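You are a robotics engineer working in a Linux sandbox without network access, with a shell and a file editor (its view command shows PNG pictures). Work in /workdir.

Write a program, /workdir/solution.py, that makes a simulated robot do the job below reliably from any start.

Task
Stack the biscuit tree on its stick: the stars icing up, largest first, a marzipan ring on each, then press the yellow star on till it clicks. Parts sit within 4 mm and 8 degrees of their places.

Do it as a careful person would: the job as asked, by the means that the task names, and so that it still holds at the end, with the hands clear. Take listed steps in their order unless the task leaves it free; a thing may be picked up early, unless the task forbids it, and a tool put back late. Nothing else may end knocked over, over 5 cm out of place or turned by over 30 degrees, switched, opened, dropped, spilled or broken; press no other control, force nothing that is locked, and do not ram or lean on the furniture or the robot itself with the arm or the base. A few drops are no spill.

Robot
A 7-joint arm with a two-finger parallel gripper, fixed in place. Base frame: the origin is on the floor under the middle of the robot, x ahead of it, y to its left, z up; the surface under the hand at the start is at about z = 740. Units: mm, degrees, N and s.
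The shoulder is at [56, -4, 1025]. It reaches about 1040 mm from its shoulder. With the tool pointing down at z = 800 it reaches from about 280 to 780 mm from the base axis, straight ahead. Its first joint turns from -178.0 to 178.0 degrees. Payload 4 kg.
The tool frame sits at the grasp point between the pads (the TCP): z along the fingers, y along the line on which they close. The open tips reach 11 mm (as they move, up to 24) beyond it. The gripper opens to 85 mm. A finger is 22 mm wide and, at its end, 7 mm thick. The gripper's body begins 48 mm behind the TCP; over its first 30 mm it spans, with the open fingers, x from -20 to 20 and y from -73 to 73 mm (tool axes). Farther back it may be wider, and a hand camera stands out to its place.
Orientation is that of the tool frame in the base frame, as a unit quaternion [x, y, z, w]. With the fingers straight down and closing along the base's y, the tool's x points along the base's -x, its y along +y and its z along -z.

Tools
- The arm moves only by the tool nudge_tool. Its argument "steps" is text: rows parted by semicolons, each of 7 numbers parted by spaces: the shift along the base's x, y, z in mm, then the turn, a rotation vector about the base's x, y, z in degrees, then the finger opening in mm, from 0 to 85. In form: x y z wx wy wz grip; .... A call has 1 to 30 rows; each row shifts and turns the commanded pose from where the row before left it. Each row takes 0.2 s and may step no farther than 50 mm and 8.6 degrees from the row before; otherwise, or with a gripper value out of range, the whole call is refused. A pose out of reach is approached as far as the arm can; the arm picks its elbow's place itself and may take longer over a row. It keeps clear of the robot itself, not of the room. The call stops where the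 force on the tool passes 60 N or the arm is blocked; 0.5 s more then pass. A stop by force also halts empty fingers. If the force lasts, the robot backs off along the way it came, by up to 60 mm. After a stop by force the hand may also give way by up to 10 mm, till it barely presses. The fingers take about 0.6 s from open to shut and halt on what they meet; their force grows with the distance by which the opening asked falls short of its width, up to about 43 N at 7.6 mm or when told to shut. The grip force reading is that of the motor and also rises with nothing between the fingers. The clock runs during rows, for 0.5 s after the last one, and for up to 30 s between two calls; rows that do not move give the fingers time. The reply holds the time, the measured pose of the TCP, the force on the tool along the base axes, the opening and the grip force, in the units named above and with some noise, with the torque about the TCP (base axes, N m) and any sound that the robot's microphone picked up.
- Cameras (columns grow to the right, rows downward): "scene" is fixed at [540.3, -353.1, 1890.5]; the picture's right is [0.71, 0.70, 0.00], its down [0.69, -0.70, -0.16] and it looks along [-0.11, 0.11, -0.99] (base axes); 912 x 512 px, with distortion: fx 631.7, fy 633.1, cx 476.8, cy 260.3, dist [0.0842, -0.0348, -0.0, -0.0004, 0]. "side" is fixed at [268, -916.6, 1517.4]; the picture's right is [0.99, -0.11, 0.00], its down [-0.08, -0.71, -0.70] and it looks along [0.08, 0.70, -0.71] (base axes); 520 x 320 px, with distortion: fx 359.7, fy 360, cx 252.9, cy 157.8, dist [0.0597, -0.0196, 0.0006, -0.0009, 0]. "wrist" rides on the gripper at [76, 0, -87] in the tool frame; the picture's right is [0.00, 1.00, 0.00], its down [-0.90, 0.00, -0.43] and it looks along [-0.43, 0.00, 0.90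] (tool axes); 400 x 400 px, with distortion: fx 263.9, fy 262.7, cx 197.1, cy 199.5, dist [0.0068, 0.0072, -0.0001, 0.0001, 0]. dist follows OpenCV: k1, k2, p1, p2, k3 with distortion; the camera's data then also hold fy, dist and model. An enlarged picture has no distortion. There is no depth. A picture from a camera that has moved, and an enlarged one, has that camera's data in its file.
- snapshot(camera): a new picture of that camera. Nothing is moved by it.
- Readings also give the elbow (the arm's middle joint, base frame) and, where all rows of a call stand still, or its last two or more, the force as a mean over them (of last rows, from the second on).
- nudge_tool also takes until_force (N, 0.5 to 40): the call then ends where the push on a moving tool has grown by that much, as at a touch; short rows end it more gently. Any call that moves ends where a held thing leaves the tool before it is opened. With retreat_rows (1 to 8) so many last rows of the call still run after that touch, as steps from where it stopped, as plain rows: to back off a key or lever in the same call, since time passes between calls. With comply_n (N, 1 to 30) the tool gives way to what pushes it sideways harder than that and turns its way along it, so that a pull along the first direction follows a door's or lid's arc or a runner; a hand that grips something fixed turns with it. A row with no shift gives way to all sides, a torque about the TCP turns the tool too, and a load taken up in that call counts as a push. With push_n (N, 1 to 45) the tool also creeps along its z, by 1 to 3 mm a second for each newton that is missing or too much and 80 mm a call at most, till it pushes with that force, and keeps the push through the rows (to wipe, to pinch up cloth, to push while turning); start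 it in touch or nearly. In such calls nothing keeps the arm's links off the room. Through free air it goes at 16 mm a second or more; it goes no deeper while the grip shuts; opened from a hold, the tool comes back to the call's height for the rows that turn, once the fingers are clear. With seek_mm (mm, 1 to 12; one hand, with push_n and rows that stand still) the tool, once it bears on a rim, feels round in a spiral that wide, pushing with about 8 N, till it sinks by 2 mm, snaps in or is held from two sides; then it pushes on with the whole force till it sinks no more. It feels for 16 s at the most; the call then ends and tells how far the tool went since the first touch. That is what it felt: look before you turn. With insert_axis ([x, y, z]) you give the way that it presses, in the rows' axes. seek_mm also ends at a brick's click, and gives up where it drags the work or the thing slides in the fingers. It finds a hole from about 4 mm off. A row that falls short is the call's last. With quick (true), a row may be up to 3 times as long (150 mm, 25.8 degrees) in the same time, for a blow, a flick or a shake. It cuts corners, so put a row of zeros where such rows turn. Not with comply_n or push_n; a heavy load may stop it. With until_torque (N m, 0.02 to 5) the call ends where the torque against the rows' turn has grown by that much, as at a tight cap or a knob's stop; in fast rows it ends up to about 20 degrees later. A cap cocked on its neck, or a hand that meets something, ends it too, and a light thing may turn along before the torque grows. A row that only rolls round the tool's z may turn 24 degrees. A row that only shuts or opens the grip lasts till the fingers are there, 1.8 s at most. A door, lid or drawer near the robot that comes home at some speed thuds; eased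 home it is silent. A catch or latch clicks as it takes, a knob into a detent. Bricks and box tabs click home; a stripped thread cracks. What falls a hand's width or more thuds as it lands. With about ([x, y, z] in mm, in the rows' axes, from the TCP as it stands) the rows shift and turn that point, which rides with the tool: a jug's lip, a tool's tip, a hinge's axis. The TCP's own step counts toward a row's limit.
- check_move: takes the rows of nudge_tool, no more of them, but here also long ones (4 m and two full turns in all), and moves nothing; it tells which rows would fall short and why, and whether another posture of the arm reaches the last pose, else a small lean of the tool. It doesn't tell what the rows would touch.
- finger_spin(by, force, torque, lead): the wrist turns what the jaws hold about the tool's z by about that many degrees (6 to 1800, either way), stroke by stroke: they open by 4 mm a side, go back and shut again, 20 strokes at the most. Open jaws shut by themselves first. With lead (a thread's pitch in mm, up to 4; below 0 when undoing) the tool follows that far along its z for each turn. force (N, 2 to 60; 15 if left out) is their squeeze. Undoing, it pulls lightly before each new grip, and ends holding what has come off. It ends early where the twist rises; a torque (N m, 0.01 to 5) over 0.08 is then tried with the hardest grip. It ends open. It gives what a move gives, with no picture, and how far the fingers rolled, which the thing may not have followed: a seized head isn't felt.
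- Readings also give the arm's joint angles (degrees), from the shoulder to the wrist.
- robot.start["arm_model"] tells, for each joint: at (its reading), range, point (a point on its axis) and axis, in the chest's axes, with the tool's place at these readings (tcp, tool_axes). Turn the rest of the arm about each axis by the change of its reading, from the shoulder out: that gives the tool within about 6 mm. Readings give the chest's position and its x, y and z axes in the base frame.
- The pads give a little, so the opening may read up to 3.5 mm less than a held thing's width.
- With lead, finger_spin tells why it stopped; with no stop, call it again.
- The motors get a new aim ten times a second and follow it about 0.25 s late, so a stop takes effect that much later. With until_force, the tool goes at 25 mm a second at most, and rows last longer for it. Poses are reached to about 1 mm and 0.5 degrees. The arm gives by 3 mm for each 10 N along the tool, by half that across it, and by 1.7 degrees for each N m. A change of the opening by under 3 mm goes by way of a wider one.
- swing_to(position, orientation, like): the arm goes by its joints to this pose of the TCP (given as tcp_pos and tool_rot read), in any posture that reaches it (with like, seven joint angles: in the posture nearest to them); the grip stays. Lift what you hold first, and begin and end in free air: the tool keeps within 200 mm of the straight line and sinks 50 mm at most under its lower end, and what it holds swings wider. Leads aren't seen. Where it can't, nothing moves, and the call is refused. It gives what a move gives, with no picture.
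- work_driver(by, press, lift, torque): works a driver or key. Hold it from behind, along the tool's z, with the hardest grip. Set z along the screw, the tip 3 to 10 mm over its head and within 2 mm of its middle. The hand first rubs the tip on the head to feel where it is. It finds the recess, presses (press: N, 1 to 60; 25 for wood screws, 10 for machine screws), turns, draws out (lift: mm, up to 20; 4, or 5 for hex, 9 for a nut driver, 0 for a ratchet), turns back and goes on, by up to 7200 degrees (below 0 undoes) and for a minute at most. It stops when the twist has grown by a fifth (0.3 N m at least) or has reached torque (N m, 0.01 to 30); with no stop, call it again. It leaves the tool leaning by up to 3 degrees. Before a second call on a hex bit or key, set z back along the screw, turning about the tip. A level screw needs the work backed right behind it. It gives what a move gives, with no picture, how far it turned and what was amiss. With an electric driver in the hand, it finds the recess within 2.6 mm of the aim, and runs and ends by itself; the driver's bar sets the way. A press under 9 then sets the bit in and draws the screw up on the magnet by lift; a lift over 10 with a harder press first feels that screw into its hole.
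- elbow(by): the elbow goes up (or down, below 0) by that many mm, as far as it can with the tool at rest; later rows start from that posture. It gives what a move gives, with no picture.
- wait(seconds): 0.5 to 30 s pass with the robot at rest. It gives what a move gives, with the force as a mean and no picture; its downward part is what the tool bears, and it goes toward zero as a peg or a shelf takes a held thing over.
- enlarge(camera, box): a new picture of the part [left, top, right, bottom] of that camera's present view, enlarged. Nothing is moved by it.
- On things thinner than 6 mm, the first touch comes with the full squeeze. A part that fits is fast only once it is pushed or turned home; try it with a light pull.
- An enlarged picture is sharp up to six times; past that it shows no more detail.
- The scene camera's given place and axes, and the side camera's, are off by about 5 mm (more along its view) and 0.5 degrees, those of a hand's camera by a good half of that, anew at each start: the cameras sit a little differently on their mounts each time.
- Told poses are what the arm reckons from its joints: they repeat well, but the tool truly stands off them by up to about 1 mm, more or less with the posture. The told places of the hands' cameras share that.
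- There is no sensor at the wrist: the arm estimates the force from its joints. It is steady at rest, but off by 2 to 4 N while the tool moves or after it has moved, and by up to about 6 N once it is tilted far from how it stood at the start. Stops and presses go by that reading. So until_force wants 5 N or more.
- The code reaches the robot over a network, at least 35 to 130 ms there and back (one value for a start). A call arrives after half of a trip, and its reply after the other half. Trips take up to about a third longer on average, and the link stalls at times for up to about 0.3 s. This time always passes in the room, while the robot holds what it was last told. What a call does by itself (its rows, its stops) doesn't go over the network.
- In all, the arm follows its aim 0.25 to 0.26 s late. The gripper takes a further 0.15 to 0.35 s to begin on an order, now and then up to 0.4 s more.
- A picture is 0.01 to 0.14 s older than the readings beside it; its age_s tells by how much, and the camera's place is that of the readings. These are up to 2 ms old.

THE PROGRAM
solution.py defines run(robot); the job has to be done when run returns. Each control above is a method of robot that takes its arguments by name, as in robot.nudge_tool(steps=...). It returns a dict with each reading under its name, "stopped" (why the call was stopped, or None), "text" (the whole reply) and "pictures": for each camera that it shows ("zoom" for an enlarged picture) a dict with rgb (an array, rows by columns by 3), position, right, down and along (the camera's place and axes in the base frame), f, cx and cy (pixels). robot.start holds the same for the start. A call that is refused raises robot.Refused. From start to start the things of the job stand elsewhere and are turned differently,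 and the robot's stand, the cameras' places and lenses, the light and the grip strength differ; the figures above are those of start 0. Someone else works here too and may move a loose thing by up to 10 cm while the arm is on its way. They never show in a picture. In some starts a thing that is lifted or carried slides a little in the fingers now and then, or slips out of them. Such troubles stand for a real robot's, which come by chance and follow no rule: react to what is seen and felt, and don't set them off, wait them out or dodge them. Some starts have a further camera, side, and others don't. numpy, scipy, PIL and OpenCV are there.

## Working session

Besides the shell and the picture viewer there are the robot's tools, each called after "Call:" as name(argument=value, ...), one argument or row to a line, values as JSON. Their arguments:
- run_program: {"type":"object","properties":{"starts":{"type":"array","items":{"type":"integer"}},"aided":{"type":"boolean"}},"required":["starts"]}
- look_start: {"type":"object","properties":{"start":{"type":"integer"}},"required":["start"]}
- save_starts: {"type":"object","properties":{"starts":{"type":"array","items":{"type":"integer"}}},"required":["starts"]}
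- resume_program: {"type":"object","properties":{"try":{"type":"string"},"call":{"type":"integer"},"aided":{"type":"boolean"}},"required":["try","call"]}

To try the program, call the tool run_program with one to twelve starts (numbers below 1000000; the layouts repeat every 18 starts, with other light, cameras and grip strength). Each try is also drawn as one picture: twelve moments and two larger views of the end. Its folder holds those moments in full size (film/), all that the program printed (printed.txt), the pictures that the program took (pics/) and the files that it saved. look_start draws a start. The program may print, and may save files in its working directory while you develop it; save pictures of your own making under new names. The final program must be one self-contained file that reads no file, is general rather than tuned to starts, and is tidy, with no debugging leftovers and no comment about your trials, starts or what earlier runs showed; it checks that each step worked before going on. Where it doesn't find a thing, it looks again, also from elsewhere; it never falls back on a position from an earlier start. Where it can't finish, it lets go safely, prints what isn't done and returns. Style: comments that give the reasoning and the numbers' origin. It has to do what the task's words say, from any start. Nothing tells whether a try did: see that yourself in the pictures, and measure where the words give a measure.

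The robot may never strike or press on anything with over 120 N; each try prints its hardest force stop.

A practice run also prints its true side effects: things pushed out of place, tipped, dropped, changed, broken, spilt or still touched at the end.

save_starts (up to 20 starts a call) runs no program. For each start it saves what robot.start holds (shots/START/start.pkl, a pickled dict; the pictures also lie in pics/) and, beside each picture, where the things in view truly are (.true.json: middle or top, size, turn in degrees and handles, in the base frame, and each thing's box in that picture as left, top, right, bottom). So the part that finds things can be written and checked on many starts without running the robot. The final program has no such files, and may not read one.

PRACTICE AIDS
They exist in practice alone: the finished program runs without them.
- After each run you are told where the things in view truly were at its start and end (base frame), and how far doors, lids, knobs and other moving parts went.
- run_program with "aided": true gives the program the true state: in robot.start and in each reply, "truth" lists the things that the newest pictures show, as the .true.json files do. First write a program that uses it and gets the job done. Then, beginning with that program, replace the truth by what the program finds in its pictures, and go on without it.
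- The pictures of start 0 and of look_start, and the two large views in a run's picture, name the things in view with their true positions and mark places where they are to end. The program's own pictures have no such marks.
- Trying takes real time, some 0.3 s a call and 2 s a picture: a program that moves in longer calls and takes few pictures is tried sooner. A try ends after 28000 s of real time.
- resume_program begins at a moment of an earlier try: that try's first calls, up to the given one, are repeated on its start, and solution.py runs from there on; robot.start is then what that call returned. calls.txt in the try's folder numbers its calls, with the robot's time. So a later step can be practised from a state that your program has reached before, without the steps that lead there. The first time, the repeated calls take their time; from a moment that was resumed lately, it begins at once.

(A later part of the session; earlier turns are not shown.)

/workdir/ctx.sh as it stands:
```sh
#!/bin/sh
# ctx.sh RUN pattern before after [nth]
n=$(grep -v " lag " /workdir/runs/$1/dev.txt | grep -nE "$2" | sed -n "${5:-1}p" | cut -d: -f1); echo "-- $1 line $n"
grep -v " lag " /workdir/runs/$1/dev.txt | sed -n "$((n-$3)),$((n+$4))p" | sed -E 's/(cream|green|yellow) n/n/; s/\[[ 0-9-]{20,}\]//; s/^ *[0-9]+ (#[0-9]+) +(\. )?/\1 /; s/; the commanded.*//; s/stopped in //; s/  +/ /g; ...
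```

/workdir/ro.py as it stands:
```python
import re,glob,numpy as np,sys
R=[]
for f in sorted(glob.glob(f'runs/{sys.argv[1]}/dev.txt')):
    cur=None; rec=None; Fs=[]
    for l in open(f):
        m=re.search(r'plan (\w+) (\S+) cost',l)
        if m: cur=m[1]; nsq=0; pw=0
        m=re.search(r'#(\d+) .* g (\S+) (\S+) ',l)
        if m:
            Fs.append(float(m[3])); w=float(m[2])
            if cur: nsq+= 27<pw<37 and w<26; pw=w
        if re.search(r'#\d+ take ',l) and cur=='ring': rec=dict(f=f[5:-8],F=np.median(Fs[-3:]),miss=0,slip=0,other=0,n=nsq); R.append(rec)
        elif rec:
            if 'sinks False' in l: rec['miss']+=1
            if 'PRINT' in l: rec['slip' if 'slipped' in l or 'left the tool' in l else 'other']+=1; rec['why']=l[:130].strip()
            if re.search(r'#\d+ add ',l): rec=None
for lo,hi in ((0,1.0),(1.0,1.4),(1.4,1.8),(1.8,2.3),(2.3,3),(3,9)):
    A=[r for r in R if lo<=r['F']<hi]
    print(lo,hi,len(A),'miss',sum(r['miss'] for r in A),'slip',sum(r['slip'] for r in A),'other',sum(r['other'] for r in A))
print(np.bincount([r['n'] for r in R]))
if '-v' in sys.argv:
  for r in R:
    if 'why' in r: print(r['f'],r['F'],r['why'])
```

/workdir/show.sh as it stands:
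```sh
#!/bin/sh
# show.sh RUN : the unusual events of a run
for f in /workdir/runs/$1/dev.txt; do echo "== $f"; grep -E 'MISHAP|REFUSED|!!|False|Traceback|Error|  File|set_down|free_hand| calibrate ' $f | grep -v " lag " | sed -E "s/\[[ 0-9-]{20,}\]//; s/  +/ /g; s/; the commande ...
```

Call:
run_program(
  starts=[108,109,110,113,119,120,121,122],
)

```text
start 108: the program ran to its end; ended at 804 s after 614 calls; force stops 0; side effects: none; picture: runs/042_start108/film.png
truly, at the start (base frame, mm): tree stand middle [581.0, -171.0, 834.0], turned -133.0 degrees; star biscuit middle [693.0, 188.0, 759.0], turned 152.0 degrees; marzipan ring middle [579.0, 142.0, 746.0], turned -81.0 degrees; star biscuit middle [238.0, -354.0, 755.0], turned 146.0 degrees; marzipan ring middle [563.0, -264.0, 746.0], turned -74.0 degrees; star biscuit middle [595.0, -459.0, 745.0], turned 164.0 degrees; marzipan ring middle [861.0, 36.0, 746.0], turned 78.0 degrees; star biscuit middle [685.0, -55.0, 763.0], turned 11.0 degrees; marzipan ring middle [341.0, -267.0, 764.0], turned -77.0 degrees; star biscuit middle [462.0, -515.0, 745.0], turned -29.0 degrees; marzipan ring middle [474.0, -102.0, 746.0], turned -86.0 degrees; star biscuit middle [858.0, -54.0, 761.0], turned -135.0 degrees; marzipan ring middle [373.0, -211.0, 764.0], turned -168.0 degrees; star biscuit middle [757.0, -199.0, 745.0], turned -79.0 degrees; marzipan ring middle [323.0, -125.0, 746.0], turned -148.0 degrees; sugar star middle [650.0, -266.0, 763.0], turned 59.0 degrees
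truly, at the end (base frame, mm): tree stand middle [581.0, -171.0, 834.0], turned -133.0 degrees; star biscuit middle [581.0, -171.0, 765.0], turned 90.0 degrees; marzipan ring middle [582.0, -171.0, 907.0], turned -122.0 degrees; star biscuit middle [581.0, -171.0, 787.0], turned 165.0 degrees; marzipan ring middle [581.0, -171.0, 776.0], turned -91.0 degrees; star biscuit middle [581.0, -171.0, 809.0], turned 165.0 degrees; marzipan ring middle [582.0, -171.0, 885.0], turned 96.0 degrees; star biscuit middle [581.0, -171.0, 830.0], turned 31.0 degrees; marzipan ring middle [581.0, -171.0, 863.0], turned -84.0 degrees; star biscuit middle [581.0, -171.0, 852.0], turned -14.0 degrees; marzipan ring middle [581.0, -172.0, 819.0], turned 95.0 degrees; star biscuit middle [582.0, -171.0, 874.0], turned -30.0 degrees; marzipan ring middle [581.0, -171.0, 798.0], turned 173.0 degrees; star biscuit middle [581.0, -172.0, 896.0], turned 30.0 degrees; marzipan ring middle [582.0, -171.0, 841.0], turned 154.0 degrees; sugar star middle [581.0, -171.0, 939.0], turned 45.0 degrees
stacked 15 real 802 cpu 59

start 109: the program ran to its end; ended at 815 s after 609 calls; force stops 0; side effects: none; picture: runs/042_start109/film.png
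truly, at the start (base frame, mm): tree stand middle [593.0, -301.0, 834.0], turned 47.0 degrees; star biscuit middle [776.0, -356.0, 745.0], turned 24.0 degrees; marzipan ring middle [722.0, 33.0, 746.0], turned 5.0 degrees; star biscuit middle [307.0, -520.0, 745.0], turned -49.0 degrees; marzipan ring middle [714.0, -231.0, 764.0], turned -81.0 degrees; star biscuit middle [573.0, -486.0, 760.0], turned -111.0 degrees; marzipan ring middle [478.0, -259.0, 746.0], turned 175.0 degrees; star biscuit middle [841.0, -113.0, 763.0], turned 140.0 degrees; marzipan ring middle [520.0, -218.0, 746.0], turned -92.0 degrees; star biscuit middle [364.0, -320.0, 763.0], turned 134.0 degrees; marzipan ring middle [259.0, -441.0, 746.0], turned 72.0 degrees; star biscuit middle [824.0, 28.0, 745.0], turned 2.0 degrees; marzipan ring middle [418.0, -171.0, 746.0], turned -101.0 degrees; star biscuit middle [863.0, -222.0, 745.0], turned 155.0 degrees; marzipan ring middle [392.0, -581.0, 746.0], turned -68.0 degrees; sugar star middle [433.0, -226.0, 763.0], turned 45.0 degrees
truly, at the end (base frame, mm): tree stand middle [593.0, -301.0, 834.0], turned 47.0 degrees; star biscuit middle [593.0, -300.0, 765.0], turned 0.0 degrees; marzipan ring middle [594.0, -301.0, 907.0], turned -24.0 degrees; star biscuit middle [593.0, -300.0, 787.0], turned -45.0 degrees; marzipan ring middle [593.0, -300.0, 776.0], turned -107.0 degrees; star biscuit middle [593.0, -301.0, 809.0], turned -75.0 degrees; marzipan ring middle [594.0, -301.0, 819.0], turned -12.0 degrees; star biscuit middle [593.0, -301.0, 830.0], turned 135.0 degrees; marzipan ring middle [593.0, -301.0, 841.0], turned -109.0 degrees; star biscuit middle [594.0, -300.0, 852.0], turned -30.0 degrees; marzipan ring middle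 [593.0, -301.0, 863.0], turned 106.0 degrees; star biscuit middle [594.0, -300.0, 874.0], turned -60.0 degrees; marzipan ring middle [594.0, -301.0, 885.0], turned -100.0 degrees; star biscuit middle [593.0, -300.0, 896.0], turned 90.0 degrees; marzipan ring middle [594.0, -301.0, 798.0], turned -41.0 degrees; sugar star middle [593.0, -301.0, 939.0], turned 60.0 degrees
stacked 15 real 763 cpu 57

start 110: the program ran to its end; ended at 768 s after 600 calls; force stops 0; side effects: none; picture: runs/042_start110/film.png
truly, at the start (base frame, mm): tree stand middle [610.0, -116.0, 834.0], turned -129.0 degrees; star biscuit middle [802.0, -183.0, 745.0], turned 92.0 degrees; marzipan ring middle [821.0, 20.0, 764.0], turned 115.0 degrees; star biscuit middle [379.0, -416.0, 763.0], turned 47.0 degrees; marzipan ring middle [488.0, -6.0, 746.0], turned 19.0 degrees; star biscuit middle [580.0, -495.0, 756.0], turned -66.0 degrees; marzipan ring middle [534.0, 59.0, 746.0], turned -48.0 degrees; star biscuit middle [899.0, 82.0, 762.0], turned -58.0 degrees; marzipan ring middle [454.0, -164.0, 746.0], turned -9.0 degrees; star biscuit middle [420.0, -519.0, 761.0], turned -66.0 degrees; marzipan ring middle [511.0, -301.0, 764.0], turned 117.0 degrees; star biscuit middle [893.0, -55.0, 763.0], turned -89.0 degrees; marzipan ring middle [470.0, -79.0, 746.0], turned 164.0 degrees; star biscuit middle [768.0, -24.0, 763.0], turned -77.0 degrees; marzipan ring middle [341.0, -268.0, 764.0], turned -119.0 degrees; sugar star middle [220.0, -257.0, 763.0], turned 118.0 degrees
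truly, at the end (base frame, mm): tree stand middle [610.0, -116.0, 834.0], turned -129.0 degrees; star biscuit middle [610.0, -116.0, 765.0], turned 135.0 degrees; marzipan ring middle [610.0, -115.0, 776.0], turned -23.0 degrees; star biscuit middle [610.0, -115.0, 787.0], turned 120.0 degrees; marzipan ring middle [610.0, -116.0, 863.0], turned 13.0 degrees; star biscuit middle [610.0, -115.0, 809.0], turned -60.0 degrees; marzipan ring middle [610.0, -116.0, 885.0], turned -64.0 degrees; star biscuit middle [610.0, -115.0, 830.0], turned 165.0 degrees; marzipan ring middle [610.0, -116.0, 819.0], turned 159.0 degrees; star biscuit middle [610.0, -115.0, 852.0], turned 1.0 degrees; marzipan ring middle [610.0, -116.0, 798.0], turned 126.0 degrees; star biscuit middle [610.0, -115.0, 874.0], turned -165.0 degrees; marzipan ring middle [610.0, -116.0, 841.0], turned -163.0 degrees; star biscuit middle [610.0, -115.0, 896.0], turned -120.0 degrees; marzipan ring middle [610.0, -116.0, 907.0], turned -50.0 degrees; sugar star middle [610.0, -116.0, 939.0], turned -90.0 degrees
stacked 15 real 788 cpu 57

start 113: the program ran to its end; ended at 900 s after 674 calls; force stops 0; side effects: none; picture: runs/042_start113/film.png
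truly, at the start (base frame, mm): tree stand middle [635.0, -173.0, 834.0], turned -135.0 degrees; star biscuit middle [921.0, -72.0, 759.0], turned 41.0 degrees; marzipan ring middle [554.0, 45.0, 746.0], turned 97.0 degrees; star biscuit middle [295.0, -383.0, 745.0], turned -42.0 degrees; marzipan ring middle [698.0, 160.0, 746.0], turned 178.0 degrees; star biscuit middle [606.0, -412.0, 763.0], turned -32.0 degrees; marzipan ring middle [755.0, 176.0, 764.0], turned 21.0 degrees; star biscuit middle [873.0, 138.0, 745.0], turned 153.0 degrees; marzipan ring middle [544.0, -97.0, 746.0], turned -63.0 degrees; star biscuit middle [513.0, -522.0, 755.0], turned -112.0 degrees; marzipan ring middle [706.0, -311.0, 746.0], turned 130.0 degrees; star biscuit middle [798.0, 77.0, 763.0], turned 69.0 degrees; marzipan ring middle [408.0, -293.0, 764.0], turned -33.0 degrees; star biscuit middle [592.0, 3.0, 754.0], turned -45.0 degrees; marzipan ring middle [451.0, -313.0, 764.0], turned 9.0 degrees; sugar star middle [292.0, -230.0, 763.0], turned -106.0 degrees
truly, at the end (base frame, mm): tree stand middle [635.0, -173.0, 834.0], turned -135.0 degrees; star biscuit middle [634.0, -173.0, 765.0], turned 90.0 degrees; marzipan ring middle [635.0, -173.0, 841.0], turned 75.0 degrees; star biscuit middle [634.0, -174.0, 787.0], turned -30.0 degrees; marzipan ring middle [634.0, -173.0, 885.0], turned 111.0 degrees; star biscuit middle [635.0, -173.0, 809.0], turned 0.0 degrees; marzipan ring middle [635.0, -173.0, 907.0], turned 2.0 degrees; star biscuit middle [635.0, -172.0, 830.0], turned 119.0 degrees; marzipan ring middle [635.0, -173.0, 776.0], turned -52.0 degrees; star biscuit middle [634.0, -173.0, 852.0], turned -105.0 degrees; marzipan ring middle [634.0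, -173.0, 798.0], turned 62.0 degrees; star biscuit middle [635.0, -174.0, 874.0], turned 38.0 degrees; marzipan ring middle [634.0, -173.0, 863.0], turned 48.0 degrees; star biscuit middle [634.0, -173.0, 896.0], turned 45.0 degrees; marzipan ring middle [634.0, -173.0, 819.0], turned -67.0 degrees; sugar star middle [635.0, -173.0, 939.0], turned 135.0 degrees
stacked 15 real 919 cpu 61

start 119: the program ran to its end; ended at 767 s after 569 calls; force stops 0; side effects: none; picture: runs/042_start119/film.png
truly, at the start (base frame, mm): tree stand middle [579.0, -183.0, 834.0], turned -132.0 degrees; star biscuit middle [488.0, -40.0, 745.0], turned -50.0 degrees; marzipan ring middle [685.0, 37.0, 764.0], turned 123.0 degrees; star biscuit middle [213.0, -394.0, 755.0], turned 135.0 degrees; marzipan ring middle [987.0, -5.0, 746.0], turned -11.0 degrees; star biscuit middle [504.0, -399.0, 763.0], turned 141.0 degrees; marzipan ring middle [379.0, -88.0, 746.0], turned 64.0 degrees; star biscuit middle [870.0, -53.0, 763.0], turned -44.0 degrees; marzipan ring middle [290.0, -220.0, 764.0], turned -139.0 degrees; star biscuit middle [303.0, -468.0, 759.0], turned 124.0 degrees; marzipan ring middle [419.0, -487.0, 746.0], turned -82.0 degrees; star biscuit middle [773.0, 138.0, 755.0], turned -103.0 degrees; marzipan ring middle [368.0, -201.0, 764.0], turned -81.0 degrees; star biscuit middle [441.0, -150.0, 745.0], turned -57.0 degrees; marzipan ring middle [182.0, -267.0, 746.0], turned -67.0 degrees; sugar star middle [361.0, -416.0, 781.0], turned -79.0 degrees
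truly, at the end (base frame, mm): tree stand middle [579.0, -183.0, 834.0], turned -132.0 degrees; star biscuit middle [580.0, -183.0, 765.0], turned -15.0 degrees; marzipan ring middle [580.0, -183.0, 798.0], turned 105.0 degrees; star biscuit middle [580.0, -183.0, 787.0], turned 150.0 degrees; marzipan ring middle [579.0, -183.0, 907.0], turned -78.0 degrees; star biscuit middle [579.0, -183.0, 809.0], turned 165.0 degrees; marzipan ring middle [579.0, -183.0, 819.0], turned -144.0 degrees; star biscuit middle [579.0, -183.0, 830.0], turned -106.0 degrees; marzipan ring middle [579.0, -183.0, 841.0], turned 68.0 degrees; star biscuit middle [579.0, -183.0, 852.0], turned -150.0 degrees; marzipan ring middle [579.0, -184.0, 863.0], turned -83.0 degrees; star biscuit middle [579.0, -184.0, 874.0], turned -105.0 degrees; marzipan ring middle [579.0, -183.0, 776.0], turned 120.0 degrees; star biscuit middle [580.0, -183.0, 896.0], turned 136.0 degrees; marzipan ring middle [579.0, -183.0, 885.0], turned 82.0 degrees; sugar star middle [579.0, -183.0, 939.0], turned 135.0 degrees
stacked 15 real 737 cpu 56

start 120: the program ran to its end; ended at 852 s after 649 calls; force stops 0; side effects: none; picture: runs/042_start120/film.png
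truly, at the start (base frame, mm): tree stand middle [542.0, -258.0, 834.0], turned -134.0 degrees; star biscuit middle [677.0, -348.0, 745.0], turned -129.0 degrees; marzipan ring middle [682.0, -127.0, 764.0], turned 129.0 degrees; star biscuit middle [314.0, -405.0, 763.0], turned -113.0 degrees; marzipan ring middle [355.0, -154.0, 746.0], turned 75.0 degrees; star biscuit middle [516.0, -503.0, 745.0], turned -94.0 degrees; marzipan ring middle [647.0, 119.0, 746.0], turned 82.0 degrees; star biscuit middle [752.0, -202.0, 763.0], turned -93.0 degrees; marzipan ring middle [561.0, -113.0, 746.0], turned -12.0 degrees; star biscuit middle [377.0, -553.0, 763.0], turned 67.0 degrees; marzipan ring middle [253.0, -258.0, 746.0], turned -167.0 degrees; star biscuit middle [748.0, 92.0, 745.0], turned 131.0 degrees; marzipan ring middle [486.0, -102.0, 746.0], turned -48.0 degrees; star biscuit middle [846.0, 13.0, 745.0], turned -76.0 degrees; marzipan ring middle [177.0, -330.0, 746.0], turned 164.0 degrees; sugar star middle [500.0, -141.0, 763.0], turned 52.0 degrees
truly, at the end (base frame, mm): tree stand middle [542.0, -258.0, 834.0], turned -134.0 degrees; star biscuit middle [541.0, -258.0, 765.0], turned -105.0 degrees; marzipan ring middle [542.0, -257.0, 819.0], turned -72.0 degrees; star biscuit middle [542.0, -257.0, 787.0], turned -105.0 degrees; marzipan ring middle [542.0, -257.0, 863.0], turned 47.0 degrees; star biscuit middle [542.0, -258.0, 809.0], turned -90.0 degrees; marzipan ring middle [541.0, -258.0, 885.0], turned 9.0 degrees; star biscuit middle [541.0, -257.0, 830.0], turned -120.0 degrees; marzipan ring middle [542.0, -258.0, 776.0], turned -180.0 degrees; star biscuit middle [542.0, -257.0, 852.0], turned 90.0 degrees; marzipan ring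 middle [541.0, -257.0, 841.0], turned 108.0 degrees; star biscuit middle [541.0, -258.0, 874.0], turned 135.0 degrees; marzipan ring middle [542.0, -257.0, 798.0], turned -70.0 degrees; star biscuit middle [541.0, -258.0, 896.0], turned -30.0 degrees; marzipan ring middle [542.0, -258.0, 907.0], turned 136.0 degrees; sugar star middle [542.0, -258.0, 939.0], turned -90.0 degrees
stacked 15 real 824 cpu 63

start 121: the program ran to its end; ended at 801 s after 590 calls; force stops 0; side effects: none; picture: runs/042_start121/film.png
truly, at the start (base frame, mm): tree stand middle [441.0, 270.0, 834.0], turned -46.0 degrees; star biscuit middle [351.0, 495.0, 763.0], turned 39.0 degrees; marzipan ring middle [73.0, 415.0, 746.0], turned 40.0 degrees; star biscuit middle [605.0, 35.0, 763.0], turned -42.0 degrees; marzipan ring middle [420.0, 575.0, 746.0], turned -121.0 degrees; star biscuit middle [617.0, 230.0, 763.0], turned -28.0 degrees; marzipan ring middle [389.0, 653.0, 746.0], turned -35.0 degrees; star biscuit middle [170.0, 549.0, 756.0], turned -81.0 degrees; marzipan ring middle [502.0, 2.0, 764.0], turned 163.0 degrees; star biscuit middle [708.0, 151.0, 763.0], turned -151.0 degrees; marzipan ring middle [646.0, -81.0, 746.0], turned 46.0 degrees; star biscuit middle [330.0, 341.0, 758.0], turned 54.0 degrees; marzipan ring middle [687.0, -26.0, 746.0], turned -76.0 degrees; star biscuit middle [323.0, 165.0, 745.0], turned -178.0 degrees; marzipan ring middle [762.0, 88.0, 746.0], turned 120.0 degrees; sugar star middle [516.0, 416.0, 763.0], turned -126.0 degrees
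truly, at the end (base frame, mm): tree stand middle [441.0, 270.0, 834.0], turned -46.0 degrees; star biscuit middle [441.0, 270.0, 765.0], turned 30.0 degrees; marzipan ring middle [440.0, 270.0, 841.0], turned -64.0 degrees; star biscuit middle [441.0, 269.0, 787.0], turned -30.0 degrees; marzipan ring middle [440.0, 270.0, 907.0], turned 174.0 degrees; star biscuit middle [441.0, 270.0, 809.0], turned -30.0 degrees; marzipan ring middle [441.0, 270.0, 863.0], turned -42.0 degrees; star biscuit middle [441.0, 269.0, 830.0], turned -90.0 degrees; marzipan ring middle [440.0, 270.0, 798.0], turned -180.0 degrees; star biscuit middle [440.0, 270.0, 852.0], turned -120.0 degrees; marzipan ring middle [440.0, 270.0, 885.0], turned 64.0 degrees; star biscuit middle [441.0, 270.0, 874.0], turned 45.0 degrees; marzipan ring middle [441.0, 270.0, 776.0], turned -37.0 degrees; star biscuit middle [441.0, 269.0, 896.0], turned 90.0 degrees; marzipan ring middle [441.0, 270.0, 819.0], turned 155.0 degrees; sugar star middle [441.0, 270.0, 939.0], turned 105.0 degrees
stacked 15 real 836 cpu 59

start 122: the program ran to its end; ended at 783 s after 576 calls; force stops 0; side effects: none; picture: runs/042_start122/film.png
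truly, at the start (base frame, mm): tree stand middle [569.0, -273.0, 834.0], turned -137.0 degrees; star biscuit middle [756.0, -364.0, 745.0], turned 36.0 degrees; marzipan ring middle [721.0, 133.0, 746.0], turned 13.0 degrees; star biscuit middle [340.0, -498.0, 763.0], turned 75.0 degrees; marzipan ring middle [749.0, 98.0, 746.0], turned 116.0 degrees; star biscuit middle [608.0, -497.0, 755.0], turned -57.0 degrees; marzipan ring middle [646.0, -47.0, 764.0], turned -18.0 degrees; star biscuit middle [815.0, -65.0, 763.0], turned -158.0 degrees; marzipan ring middle [288.0, -317.0, 746.0], turned -6.0 degrees; star biscuit middle [414.0, -595.0, 763.0], turned 62.0 degrees; marzipan ring middle [455.0, -223.0, 746.0], turned 52.0 degrees; star biscuit middle [540.0, -86.0, 745.0], turned 126.0 degrees; marzipan ring middle [315.0, -195.0, 746.0], turned 93.0 degrees; star biscuit middle [943.0, -156.0, 745.0], turned -158.0 degrees; marzipan ring middle [192.0, -424.0, 746.0], turned 24.0 degrees; sugar star middle [458.0, -318.0, 781.0], turned 98.0 degrees
truly, at the end (base frame, mm): tree stand middle [569.0, -273.0, 834.0], turned -137.0 degrees; star biscuit middle [569.0, -273.0, 765.0], turned 60.0 degrees; marzipan ring middle [570.0, -274.0, 885.0], turned -7.0 degrees; star biscuit middle [569.0, -273.0, 787.0], turned 120.0 degrees; marzipan ring middle [569.0, -273.0, 863.0], turned 96.0 degrees; star biscuit middle [569.0, -273.0, 809.0], turned 1.0 degrees; marzipan ring middle [570.0, -274.0, 798.0], turned -164.0 degrees; star biscuit middle [569.0, -273.0, 830.0], turned -165.0 degrees; marzipan ring middle [569.0, -273.0, 841.0], turned 148.0 degrees; star biscuit middle [569.0, -273.0, 852.0], turned 15.0 degrees; marzipan ring middle [570.0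, -273.0, 776.0], turned 122.0 degrees; star biscuit middle [569.0, -272.0, 874.0], turned -90.0 degrees; marzipan ring middle [569.0, -274.0, 819.0], turned 176.0 degrees; star biscuit middle [570.0, -274.0, 896.0], turned 120.0 degrees; marzipan ring middle [569.0, -274.0, 907.0], turned 105.0 degrees; sugar star middle [569.0, -273.0, 939.0], turned -75.0 degrees
stacked 15 real 763 cpu 59
```

```bash
cd /workdir; ./show.sh '042_*' 150 | grep -vE "free_hand|add False|calibrate|heard: snap|REFUSED|sees_seated False"; python3 ro.py '042_*' -v; python3 rq.py '042_*' | head -8; python3 sg.py '042_*' 78 | sort -k10 -n -r | head -5
```

```text
== /workdir/runs/042_start108/dev.txt
 96 #55 MISHAP take it gave way in the fingers | 20_sight_0 green n1 m0.91 p[697.7 191.3 801.2] d[3.7 3.9 1.8] tilt15.9
== /workdir/runs/042_start109/dev.txt
 302 #228 MISHAP take the fingers didn't close on it properly | 75_reach_for_4 green n2 m0.97 p[ 573.5 -485. 760. ] d[ 0.6 -1.2 0.1] tilt20.5
== /workdir/runs/042_start110/dev.txt
 386 #293 MISHAP over_tip it is held so that it can't go down the stick | 104_follow_stand_6 red n1 m0.70 p[ 609.2 -115.2 739.7] d[ 0. -0.2 0. ] tilt0
 402 #299 set_down None
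== /workdir/runs/042_start113/dev.txt
 92 #61 MISHAP take the fingers didn't close on it properly | 17_reach_for_0 green n2 m0.91 p[922.3 -72.4 760.7] d[ 1.6 -0.4 1.9] tilt17.3
 142 #93 MISHAP sight it can't be made out in the fingers | 26_sight_0 green n6 m0.39 p[ 634.4 -171.2 933.2] d[-0.1 1.4 6.3] tilt2.5 baked n4 m0.32 p[
 156 #99 set_down None
 493 #359 . nudge [832.7, 28.1, 835.9] F [0.0, -0.8, -1.0] g 38.8 0.1 !! stopped in row 8: the held thing left the tool
 495 #359 MISHAP over_tip a move was cut short (stopped in row 8: the held thing left the tool) | 116_follow_stand_6 red n1 m0.83 p[ 634.7 -173.3 740.
 495 #360 MISHAP sight it slipped out of the fingers | 117_sight_6 green n1 m0.06 p[851.6 58.4 820.3] d[ 1. -0.3 4. ] tilt1.6
== /workdir/runs/042_start119/dev.txt
== /workdir/runs/042_start120/dev.txt
 77 #40 MISHAP reach_for it is no longer where it was | 19_reach_for_0 green n2 m0.06 p[ 669.2 -348.8 742.7] d[-7.6 -1.5 -2.2] tilt2.9
 439 #326 MISHAP sight it slipped out of the fingers | 108_sight_6 green n1 m0.05 p[ 753. -202.4 797.8] d[ 0.4 0. -5.2] tilt5.0
 439 #328 . nudge [736.4, -171.7, 823.6] F [0.1, -0.3, 0.4] g 38.2 0.0 !! stopped in row 1: the held thing left the tool
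 440 #328 MISHAP over_tip a move was cut short (stopped in row 1: the held thing left the tool) | 109_follow_stand_6 red n1 m0.99 p[ 541.3 -257.6 739.
 440 #329 MISHAP sight it slipped out of the fingers | 110_sight_6 green n1 m0.06 p[ 753.3 -203.1 799.6] d[ 0.8 -0.6 -3.2] tilt2.4
== /workdir/runs/042_start121/dev.txt
 135 #95 MISHAP reach_for it is no longer where it was | 40_reach_for_1 cream n2 m0.00 p[503.4 2.1 764. ] d[0. 0. 0.] tilt0.0
== /workdir/runs/042_start122/dev.txt
 564 #412 . nudge [541.4, -85.2, 768.1] F [1.4, -0.3, 0.1] g 69.3 0.0 !! stopped in row 5: the force on the tool changed by as much as was asked; the 
 566 #412 MISHAP take a move was cut short (stopped in row 5: the force on the tool changed by as much as was asked; the commanded pose now lies on th
0 1.0 7 miss 0 slip 0 other 0
1.0 1.4 11 miss 0 slip 0 other 0
1.4 1.8 14 miss 0 slip 0 other 0
1.8 2.3 17 miss 0 slip 0 other 0
2.3 3 4 miss 0 slip 0 other 0
3 9 3 miss 0 slip 0 other 0
[ 0 41 10  3  1  1]
79
042_start119 33.3 38 0 35.1 22.8/6.8 22.8/8.2 22.8/7.4
0 20 14 width [22.7  23.   23.2  23.71 23.8 ] force [0.5  0.7  1.1  1.87 2.1 ]
20 25 14 width [23.1 23.1 23.2 23.7 23.7] force [0.   0.13 1.4  2.04 2.9 ]
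25 30 7 width [23.2 23.2 23.2 23.6 23.6] force [0.   0.06 1.7  2.36 2.6 ]
30 40 21 width [22.7 22.8 23.2 23.6 23.6] force [0.  0.1 1.4 2.9 8.2]

0 20 try 0 22.7 n1: 0.8 0.8 0.8 0.8 0.8 | 23.0 n4: 0.5 0.8 1.1 1.5 1.8 | 23.3 n7: 0.7 1.1 1.6 1.8 2.1 | 23.7 n2: 0.7 0.8 0.8 0.8 0.9
042_start113 s78 lean 35 n1 F9.8 t0 0.1 out 1.3 dz 1.3 t1 0.4 [0.6, 0.3, 0.2, 0.2]
042_start113 s78 lean 30 n1 F9.7 t0 0.2 out 1.3 dz 2.2 t1 0.2 []
042_start113 s108 lean 45 n2 F14.1 t0 15.4 out 0.9 dz -1.2 t1 15.4 [1.5, 0.2]
042_start109 s88 lean 25 n2 F12.4 t0 14.9 out 0.7 dz -0.0 t1 14.7 [0.2, 0.2, 0.1, 0.1]
042_start119 s78 lean 25 n1 F12.1 t0 0.3 out 0.6 dz 0.3 t1 0.1 [0.2, 0.3, 0.3, 0.3]
```

```bash
cd /workdir && grep -h "PRINT" runs/03[2367]_*/dev.txt runs/042_*/dev.txt | sed 's/.*PRINT //; s/row [0-9]*//' | cut -c1-100 | sort | uniq -c | sort -k2 | head -60; W=170 ./ctx.sh 042_start120 "slipped out" 12 1 | grep -v " lag "; W=170 ./ctx.sh 042_start113 "left the tool" 12 0 | grep -v " lag "
```

```text
      1 Not on the tree: ring 7, the yellow star. Stopped because every try failed.
      3 Not on the tree: the 108 mm star, ring 1, the 98 mm star, ring 2, the 88 mm star, ring 3, the 78 mm 
     41 The tree is stacked, and the yellow star has clicked on.
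      1 ring 1: it is no longer where it was
      3 ring 2: it is held so that it can't go down the stick
      1 ring 2: it is no longer where it was
      3 ring 2: the fingers didn't close on it properly
      1 ring 5: it is held so that it can't go down the stick
      2 ring 5: it is no longer where it was
      1 ring 6: it is held so that it can't go down the stick
      1 ring 6: the fingers didn't close on it properly
      1 ring 7: it is held so that it can't go down the stick
      2 ring 7: it is no longer where it was
      4 ring 7: the hand has no room to take it
      1 the 108 mm star: a move was cut short (stopped in : the force on the tool changed by as much as was 
      3 the 108 mm star: a move was cut short (stopped in : the held thing left the tool; the commanded pose
      1 the 108 mm star: it can't be made out in the fingers
      1 the 108 mm star: it gave way in the fingers
      3 the 108 mm star: it is held so that it can't go down the stick
      2 the 108 mm star: it is no longer where it was
      2 the 108 mm star: it sagged in the fingers
      1 the 108 mm star: it slipped out of the fingers
      4 the 108 mm star: the fingers didn't close on it properly
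      1 the 48 mm star: it is no longer where it was
      1 the 48 mm star: it slipped out of the fingers
      1 the 58 mm star: a move was cut short (stopped in : the force on the tool changed by as much as was a
      2 the 58 mm star: it is held so that it can't go down the stick
      2 the 68 mm star: a move was cut short (stopped in : the held thing left the tool; the commanded pose 
      1 the 68 mm star: it is no longer where it was
      1 the 68 mm star: the fingers didn't close on it properly
      3 the 78 mm star: a move was cut short (stopped in : the held thing left the tool; the commanded pose 
      3 the 78 mm star: it is held so that it can't go down the stick
      1 the 78 mm star: it is no longer where it was
      1 the 88 mm star: a move was cut short (stopped in : the held thing left the tool; the commanded pose 
      2 the 88 mm star: it is no longer where it was
      2 the 88 mm star: the fingers didn't close on it properly
      1 the 98 mm star: a move was cut short (stopped in : the held thing left the tool; the commanded pose 
      1 the 98 mm star: it is no longer where it was
      1 the 98 mm star: the fingers didn't close on it properly
-- 042_start120 line 380
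#314 swing [722.1, -190.8, 1008.7] F [-0.6, 1.2, -0.3] g 33.5 0.1 
#316 inspect 106_inspect_6 n3 m0.92 p[751.8 -201.7 761.9] d[-0.1 -0. -1. ] tilt1.2
#316 plan star 78 cost 1.1 lean 25 width 42 q[-4. 61. 0. 60. 30. 52. 96.]
#317 nudge [735.9, -170.6, 893.4] F [-0.3, 0.5, 0.3] g 85.3 0.1 
#318 nudge [736.1, -170.8, 829.2] F [-0.4, 0.8, 1.2] g 85.3 0.0 
#319 reach_for 107_reach_for_6 n2 m0.92 p[752.4 -202.1 763. ] d[0.6 -0.3 0.1] tilt0.1
#320 nudge [735.9, -170.8, 829.1] F [-0.5, 0.9, 1.4] g 53.3 0.1 
#321 nudge [735.9, -170.8, 829.1] F [-0.4, 1.0, 1.3] g 53.3 0.2 
#322 nudge [736.3, -170.9, 783.8] F [-0.8, 1.6, 1.3] g 53.3 0.1 
#323 nudge [736.4, -170.9, 783.9] F [-0.9, 1.7, 1.0] g 42.1 10.4 
#324 nudge [736.4, -170.9, 783.9] F [-0.9, 1.6, 1.0] g 42.1 9.9 
#325 nudge [736.5, -171.6, 823.9] F [-0.3, 0.3, 0.5] g 38.2 0.0 
#326 MISHAP sight it slipped out of the fingers | 108_sight_6 n1 m0.05 p[753. -202.4 797.8] d[0.4 0. -5.2] tilt5.0
#326 take 108_sight_6 n1 m0.05 p[753. -202.4 797.8] d[0.4 0. -5.2] tilt5.0
-- 042_start113 line 422
#348 nudge [856.2, 107.0, 875.7] F [0.4, 0.4, -0.3] g 85.1 0.0 
#349 nudge [856.8, 106.5, 811.5] F [1.9, 1.0, -1.3] g 85.1 0.1 
#350 reach_for 114_reach_for_6 n2 m0.96 p[871.9 137.2 743.8] d[-0.6 -1.4 -1.1] tilt0.2
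#351 nudge [856.0, 106.7, 810.3] F [1.0, 0.7, -1.0] g 53.2 0.0 
#352 nudge [856.1, 106.8, 810.4] F [0.9, 0.5, -0.8] g 53.2 0.0 
#353 nudge [856.2, 106.1, 765.2] F [0.2, 0.5, -1.3] g 53.2 0.0 
#354 nudge [856.1, 106.0, 766.0] F [0.7, -0.2, -1.7] g 42.2 8.9 
#355 nudge [856.0, 106.0, 766.0] F [0.8, 0.0, -1.7] g 42.2 9.3 
#356 nudge [856.1, 105.5, 806.5] F [-0.2, 0.9, -1.6] g 42.2 9.7 
#357 sight 115_sight_6 n1 m0.84 p[873.8 137.3 786.4] d[1.6 0.6 2.2] tilt0.2
#357 take 115_sight_6 n1 m0.84 p[873.8 137.3 786.4] d[1.6 0.6 2.2] tilt0.2
#358 follow_stand [634.7 -173.2 928.1] 116_follow_stand_6 red n1 m0.83 p[634.7 -173.3 740.1] d[0. -0.1 0. ] tilt0.0
#359 nudge [832.7, 28.1, 835.9] F [0.0, -0.8, -1.0] g 38.8 0.1 !! row 8: the held thing left the tool
```

```bash
cd /workdir && cp -r src src_042 && ./build.sh && awk 'length>120{print FILENAME": "FNR": "length}' src/*.py | wc -l; awk 'length>125{print FILENAME": "FNR": "length}' src/*.py; python3 undefined.py 1; cat src/a_shapes.py; grep -niE "trial|start [0-9]|earlier|debug|todo|truth|open\(" solution.py
```

```text
1790 /workdir/solution.py
19
src/d_planning.py: 77: 126
src/f_job.py: 49: 131
src/f_job.py: 288: 129
unused {'run'}
"""Stack the biscuit tree: seven stars, largest first, a marzipan ring on each, then the yellow star.

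Every part is found in the overview, measured with the hand camera by fitting its outline, taken with the
hand leaning so that the stick can pass the gripper's body, measured again in the fingers, threaded, lowered
to its seat and looked at there. Units are mm, degrees and N. A pose is a rotation R and a position p.
"""
from collections import namedtuple
from contextlib import suppress
from functools import lru_cache
from itertools import combinations

import cv2
import numpy as np
from scipy.linalg import block_diag
from scipy.optimize import least_squares
from scipy.spatial.transform import Rotation

# ---------------------------------------------------------------------------------------------- sizes
# The things' sizes are measured from enlarged pictures; the counter's height is the given one.
COUNTER = 740.0
BOARD = np.array([290.0, 220.0, 18.0])
BOARD_RIM = 5.0                                 # the wood that shows around the paper
BASE_RADIUS, BASE_HEIGHT = 70.0, 20.0
STICK_RADIUS, STICK_TOP = 4.0, 188.0            # the top is counted from the stand's foot
STAR_SIZES = (108, 98, 88, 78, 68, 58, 48)      # from point to point
STAR_THICK = 10.0
RING_SIZE, RING_THICK = 24.0, 12.0
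TOPPER_SIZE, TOPPER_HEIGHT = 41.0, 47.0         # "topper" is the yellow star
TOPPER_PLATE = 9.0                              # its thickness
TOPPER_SEAT = 175.5                             # its foot above the stand's foot once it is home

# The hand camera's nominal mount, from its data sheet: 25.5 degrees towards the fingers.
CAMERA_P = np.array([76.3, 0.0, -86.3])
CAMERA_R = np.array([[0, 1, 0], [-0.90259, 0, -0.43051], [-0.43051, 0, 0.90259]]).T
PAD_HALF, FULL_OPEN = 11.0, 85.0
REACH = 1100.0                                  # no part lies farther from the base than the fingertips get
UP = np.array([0.0, 0.0, 1.0])

Part = namedtuple("Part", "kind size height overturned", defaults=[False])
RING = Part("ring", RING_SIZE, RING_THICK)
TOPPER = Part("topper", TOPPER_SIZE, TOPPER_HEIGHT)
STARS = [Part("star", size, STAR_THICK) for size in STAR_SIZES]
LARGE_STARS = STARS[:4]                         # too wide for the fingers, so they are held by their edge
TREE = [part for star in STARS for part in (star, RING)] + [TOPPER]


# ---------------------------------------------------------------------------------------------- poses
class Pose:
    def __init__(self, R=np.eye(3), p=(0, 0, 0)):
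        self.R, self.p = np.array(R, float), np.array(p, float)

    def __matmul__(self, other):
        return Pose(self.R @ other.R, self.R @ other.p + self.p)

    def __call__(self, points):
        return np.asarray(points) @ self.R.T + self.p

    def inv(self):
        return Pose(self.R.T, -self.R.T @ self.p)

    def moved(self, shift):
        return Pose(self.R, self.p + shift)


def turn(vector):
    return cv2.Rodrigues(np.radians(np.array(vector, float)))[0]


def turn_of(R):
    return Rotation.from_matrix(R).as_rotvec(degrees=True)


def rx(angle):
    return turn([angle, 0, 0])


def ry(angle):
    return turn([0, angle, 0])


def rz(angle):
    return turn([0, 0, angle])


def norm(vector):
    return np.linalg.norm(vector, axis=-1)


def unit(vector):
    return vector / (norm(vector)[..., None] + 1e-12)


def wrap(angle):
    return (angle + 180) % 360 - 180


def bearing(vector):
    return np.degrees(np.arctan2(vector[..., 1], vector[..., 0]))


def angle_between(a, b):
    return np.degrees(np.arctan2(norm(np.cross(a, b)), a @ b))


def tipping(a, b):
    """The least rotation that takes direction a to direction b."""
    return turn(unit(np.cross(a, b)) * angle_between(a, b))


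# ---------------------------------------------------------------------------------------------- shapes
# A shape is a list of (colour, convex pieces); what is fitted is the outline of each colour's pieces.
def lathe(profile, sides=32):
    a = np.arange(sides) * 2 * np.pi / sides
    return np.vstack([np.c_[r * np.cos(a), r * np.sin(a), np.full(sides, z)] for r, z in profile])


def prism(outline, *levels):
    return np.array([[x, y, z] for z in levels for x, y in outline], float)


def ball(centre, radius):
    corners = np.mgrid[-1:2, -1:2, -1:2].reshape(3, -1).T
    return centre + radius * unit(corners)


def star_flank(size):
    """The two ends of one side of the point that lies along +x: its notch, and its 4 mm wide blunt tip."""
    notch = 0.267 * size
    return np.array([notch * 0.866, notch * 0.5]), np.array([size / 2, 2.0])


def star_point(notch, tip, *levels):
    return prism([(0, 0), notch, tip, (tip[0], -tip[1]), (notch[0], -notch[1])], *levels)


@lru_cache(None)
def shape_of(part):
    if part.kind == "ring":
        return [("cream", [lathe([(11.2, -6), (12.05, -5.1), (12.05, 5.1), (11.2, 6)])])]
    if part.kind == "topper":                   # all edges are bevelled by about 1 mm
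        point = np.vstack([star_point((8.1, 5.9), (20.5, 1.4), -3.6, 3.6), star_point((7.2, 5.2), (19.6, 0.8), -4.5, 4.5)])
        plate = [point @ (rx(90) @ rz(90 + 72 * i)).T + [0, 0, 3] for i in range(5)]
        socket = lathe([(9.2, -23.3), (9.9, -22.6), (9.9, -8.2), (8.5, -6.7)])
        return [("pale yellow", plate + [socket])]                       # its edges pale where they blur into paper
    notch, tip = star_flank(part.size)
    biscuit = np.vstack([star_point(notch - [0.1, 0.05], tip - [0.2, 0], -3.8, 4.0),
                         star_point(notch - [1.3, 0.75], tip - [1.3, 0.7], -4.9, 5.1)])
    icing = star_point(notch - [2.1, 1.2], tip - [4.7, 1.2], 5.0)                            # it leaves a border free
    layers = [("wood", biscuit)] if part.overturned else [("green", icing), ("baked", biscuit)]
    return [(colour, [point @ rz(60 * i).T for i in range(6)]) for colour, point in layers]


def stick_shape(length):
    """So much of the stick's upper end, from its tip."""
    return [("stick", [lathe([(STICK_RADIUS, -length), (STICK_RADIUS, -2.4), (2.2, 0)], 48)])]


BASE_SHAPE = [("red", [lathe([(BASE_RADIUS, 1), (BASE_RADIUS, BASE_HEIGHT - 2), (BASE_RADIUS - 2, BASE_HEIGHT)], 48)])]


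def tip_reach(opening):
    """How far the fingertips stand beyond the TCP. They swing on 57 mm links: 11 mm open, 24 mm shut."""
    return np.sqrt(57.15 ** 2 - (opening / 2 - 4.9) ** 2) - 33.0 + opening / FULL_OPEN


def block(xs, ys, *levels):
    return prism([(x, y) for x in xs for y in ys], *levels)


def pad_pieces(opening):
    """The finger pads in the tool frame, each 22 x 38 x 7 mm."""
    tip, half = tip_reach(opening), opening / 2
    return [block((PAD_HALF, -PAD_HALF), (s * half, s * (half + 7)), tip, tip - 38) for s in (1, -1)]


def finger_pieces(opening):
    """What hides things from the hand camera: the pads, the fingers behind them and the palm."""
    tip, half = tip_reach(opening), opening / 2
    pieces = pad_pieces(opening) + [block((20, -20), (45, -45), -48, -60)]
    for s in (1, -1):
        pieces += [block((8, -8), (s * (half + 6), s * (half + 13)), tip - 8, tip - 38),
                   np.vstack([block((18, -18), (s * half, s * (half + 28)), tip - 38),
                              block((20, -20), (s * (half / 2 + 3), s * (half + 36)), -60)])]
    return pieces


def body_pieces():
    """The rest of the hand: knuckles, the box on its back, the two cameras and the wrist."""
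    camera = [[x, y, z] for x, z in ((64, -95), (76, -116), (98, -104), (87, -83)) for y in (21, -21)]
    return [block((20, -20), (68, -68), -55, -100), block((-55, 32), (17, -17), -81, -119), np.array(camera, float),
            block((30, 79), (45, -45), -141, -163), lathe([(38, -100), (48, -170), (48, -350)], 8)]
```

```bash
cd /workdir && awk 'length>120{print FILENAME":"FNR": "$0}' src/*.py
```

```text
src/a_shapes.py:141:         point = np.vstack([star_point((8.1, 5.9), (20.5, 1.4), -3.6, 3.6), star_point((7.2, 5.2), (19.6, 0.8), -4.5, 4.5)])
src/b_vision.py:55:                 "crust": lambda: ramp(a + b, 0.42, 0.56) * ramp(a, 0.06, 0.12) * ramp(-np.abs(lemon - 0.04), -0.2, -0.14),
src/c_finding.py:140:         poses = [Pose(rz(yaw) @ board.R, board.p + shift) for yaw in np.linspace(-1, 1, 5) * span / 5 for shift in shifts]
src/c_finding.py:143:         step = np.clip(step, 0, 0.6) * ramp(sample(view.rgb, paper)[..., 2] / (sample(view.rgb, rim)[..., 2] + 1), 1, 1.2)
src/c_finding.py:175:     _, labels, stats, _ = cv2.connectedComponentsWithStats(cv2.morphologyEx(warm.astype(np.uint8), cv2.MORPH_OPEN, disc(7)))
src/c_finding.py:219:         other = [rz(yaw) @ rx(99.5) @ rz(roll) for yaw in range(0, 360, 20) for roll in (7, -7)]   # on socket and points
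src/c_finding.py:232:                 slant, height = (8, 5) if part.kind == "star" else (1.5 if part == TOPPER or guess.R[2, 2] > 0.99 else 6, 2)
src/c_finding.py:237:                 loose = part._replace(overturned=False) in TREE[room.stacked:] and norm((found.pose.p - room.tip)[:2]) > 12
src/d_planning.py:77:     return [(filled(piece, spacing), gap) for pieces, spacing, gap in ((pads, 6, 0), (fingers, 10, 3), (body_pieces(), 18, 8))
src/d_planning.py:310:     """Whether a part that is held like this can go down the stick, to within 5 mm of its seat, with so much to spare."""
src/d_planning.py:347:             detour = np.interp(angle_between(grasp.hold.R[:, 2], -UP), [39, 40, 55], [25, 10, 0])   # leaning, it can turn it
src/f_job.py:14: CALIBRATION_VIEWS = ((-50, 25, 300, 0, 0), (-50, 30, 160, 0, 0), (-100, 15, 160, 0.5, -0.2), (-100, 15, 160, -0.5, -0.2),
src/f_job.py:49:         held = self.hold.inv()(lathe([(part.size / 2, -part.height / 2), (0, -part.height / 2)], 12)) if part else np.zeros((0, 3))
src/f_job.py:89:             options.append((self.hides(goal, grid) + self.hides(goal, ball(around + 90 * UP, 100)) + abs(side) / 3000, goal))
src/f_job.py:207:             return (abs(thing.part.size - part.size) / 11 + thing.failures / (1 + thing.checked) + 2 * (1 - thing.strength)
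src/f_job.py:288:             if found.match < np.interp(norm(shift), [1, 3], [0.35, 0.5]) or shift @ np.linalg.solve(cov[:3, :3], shift) > 5 ** 2:
src/f_job.py:569:                     # A large star may have come to hang. Brought down in an arc about its far point, it still lands flat.
src/f_job.py:639:     return {"star": f"the {part.size:.0f} mm star", "ring": f"ring {index // 2 + 1}", "topper": "the yellow star"}[part.kind]
src/f_job.py:649:         print(f"Not on the tree: {', '.join(map(name_of, range(job.room.stacked, len(TREE))))}. Stopped because {reason}.")
```

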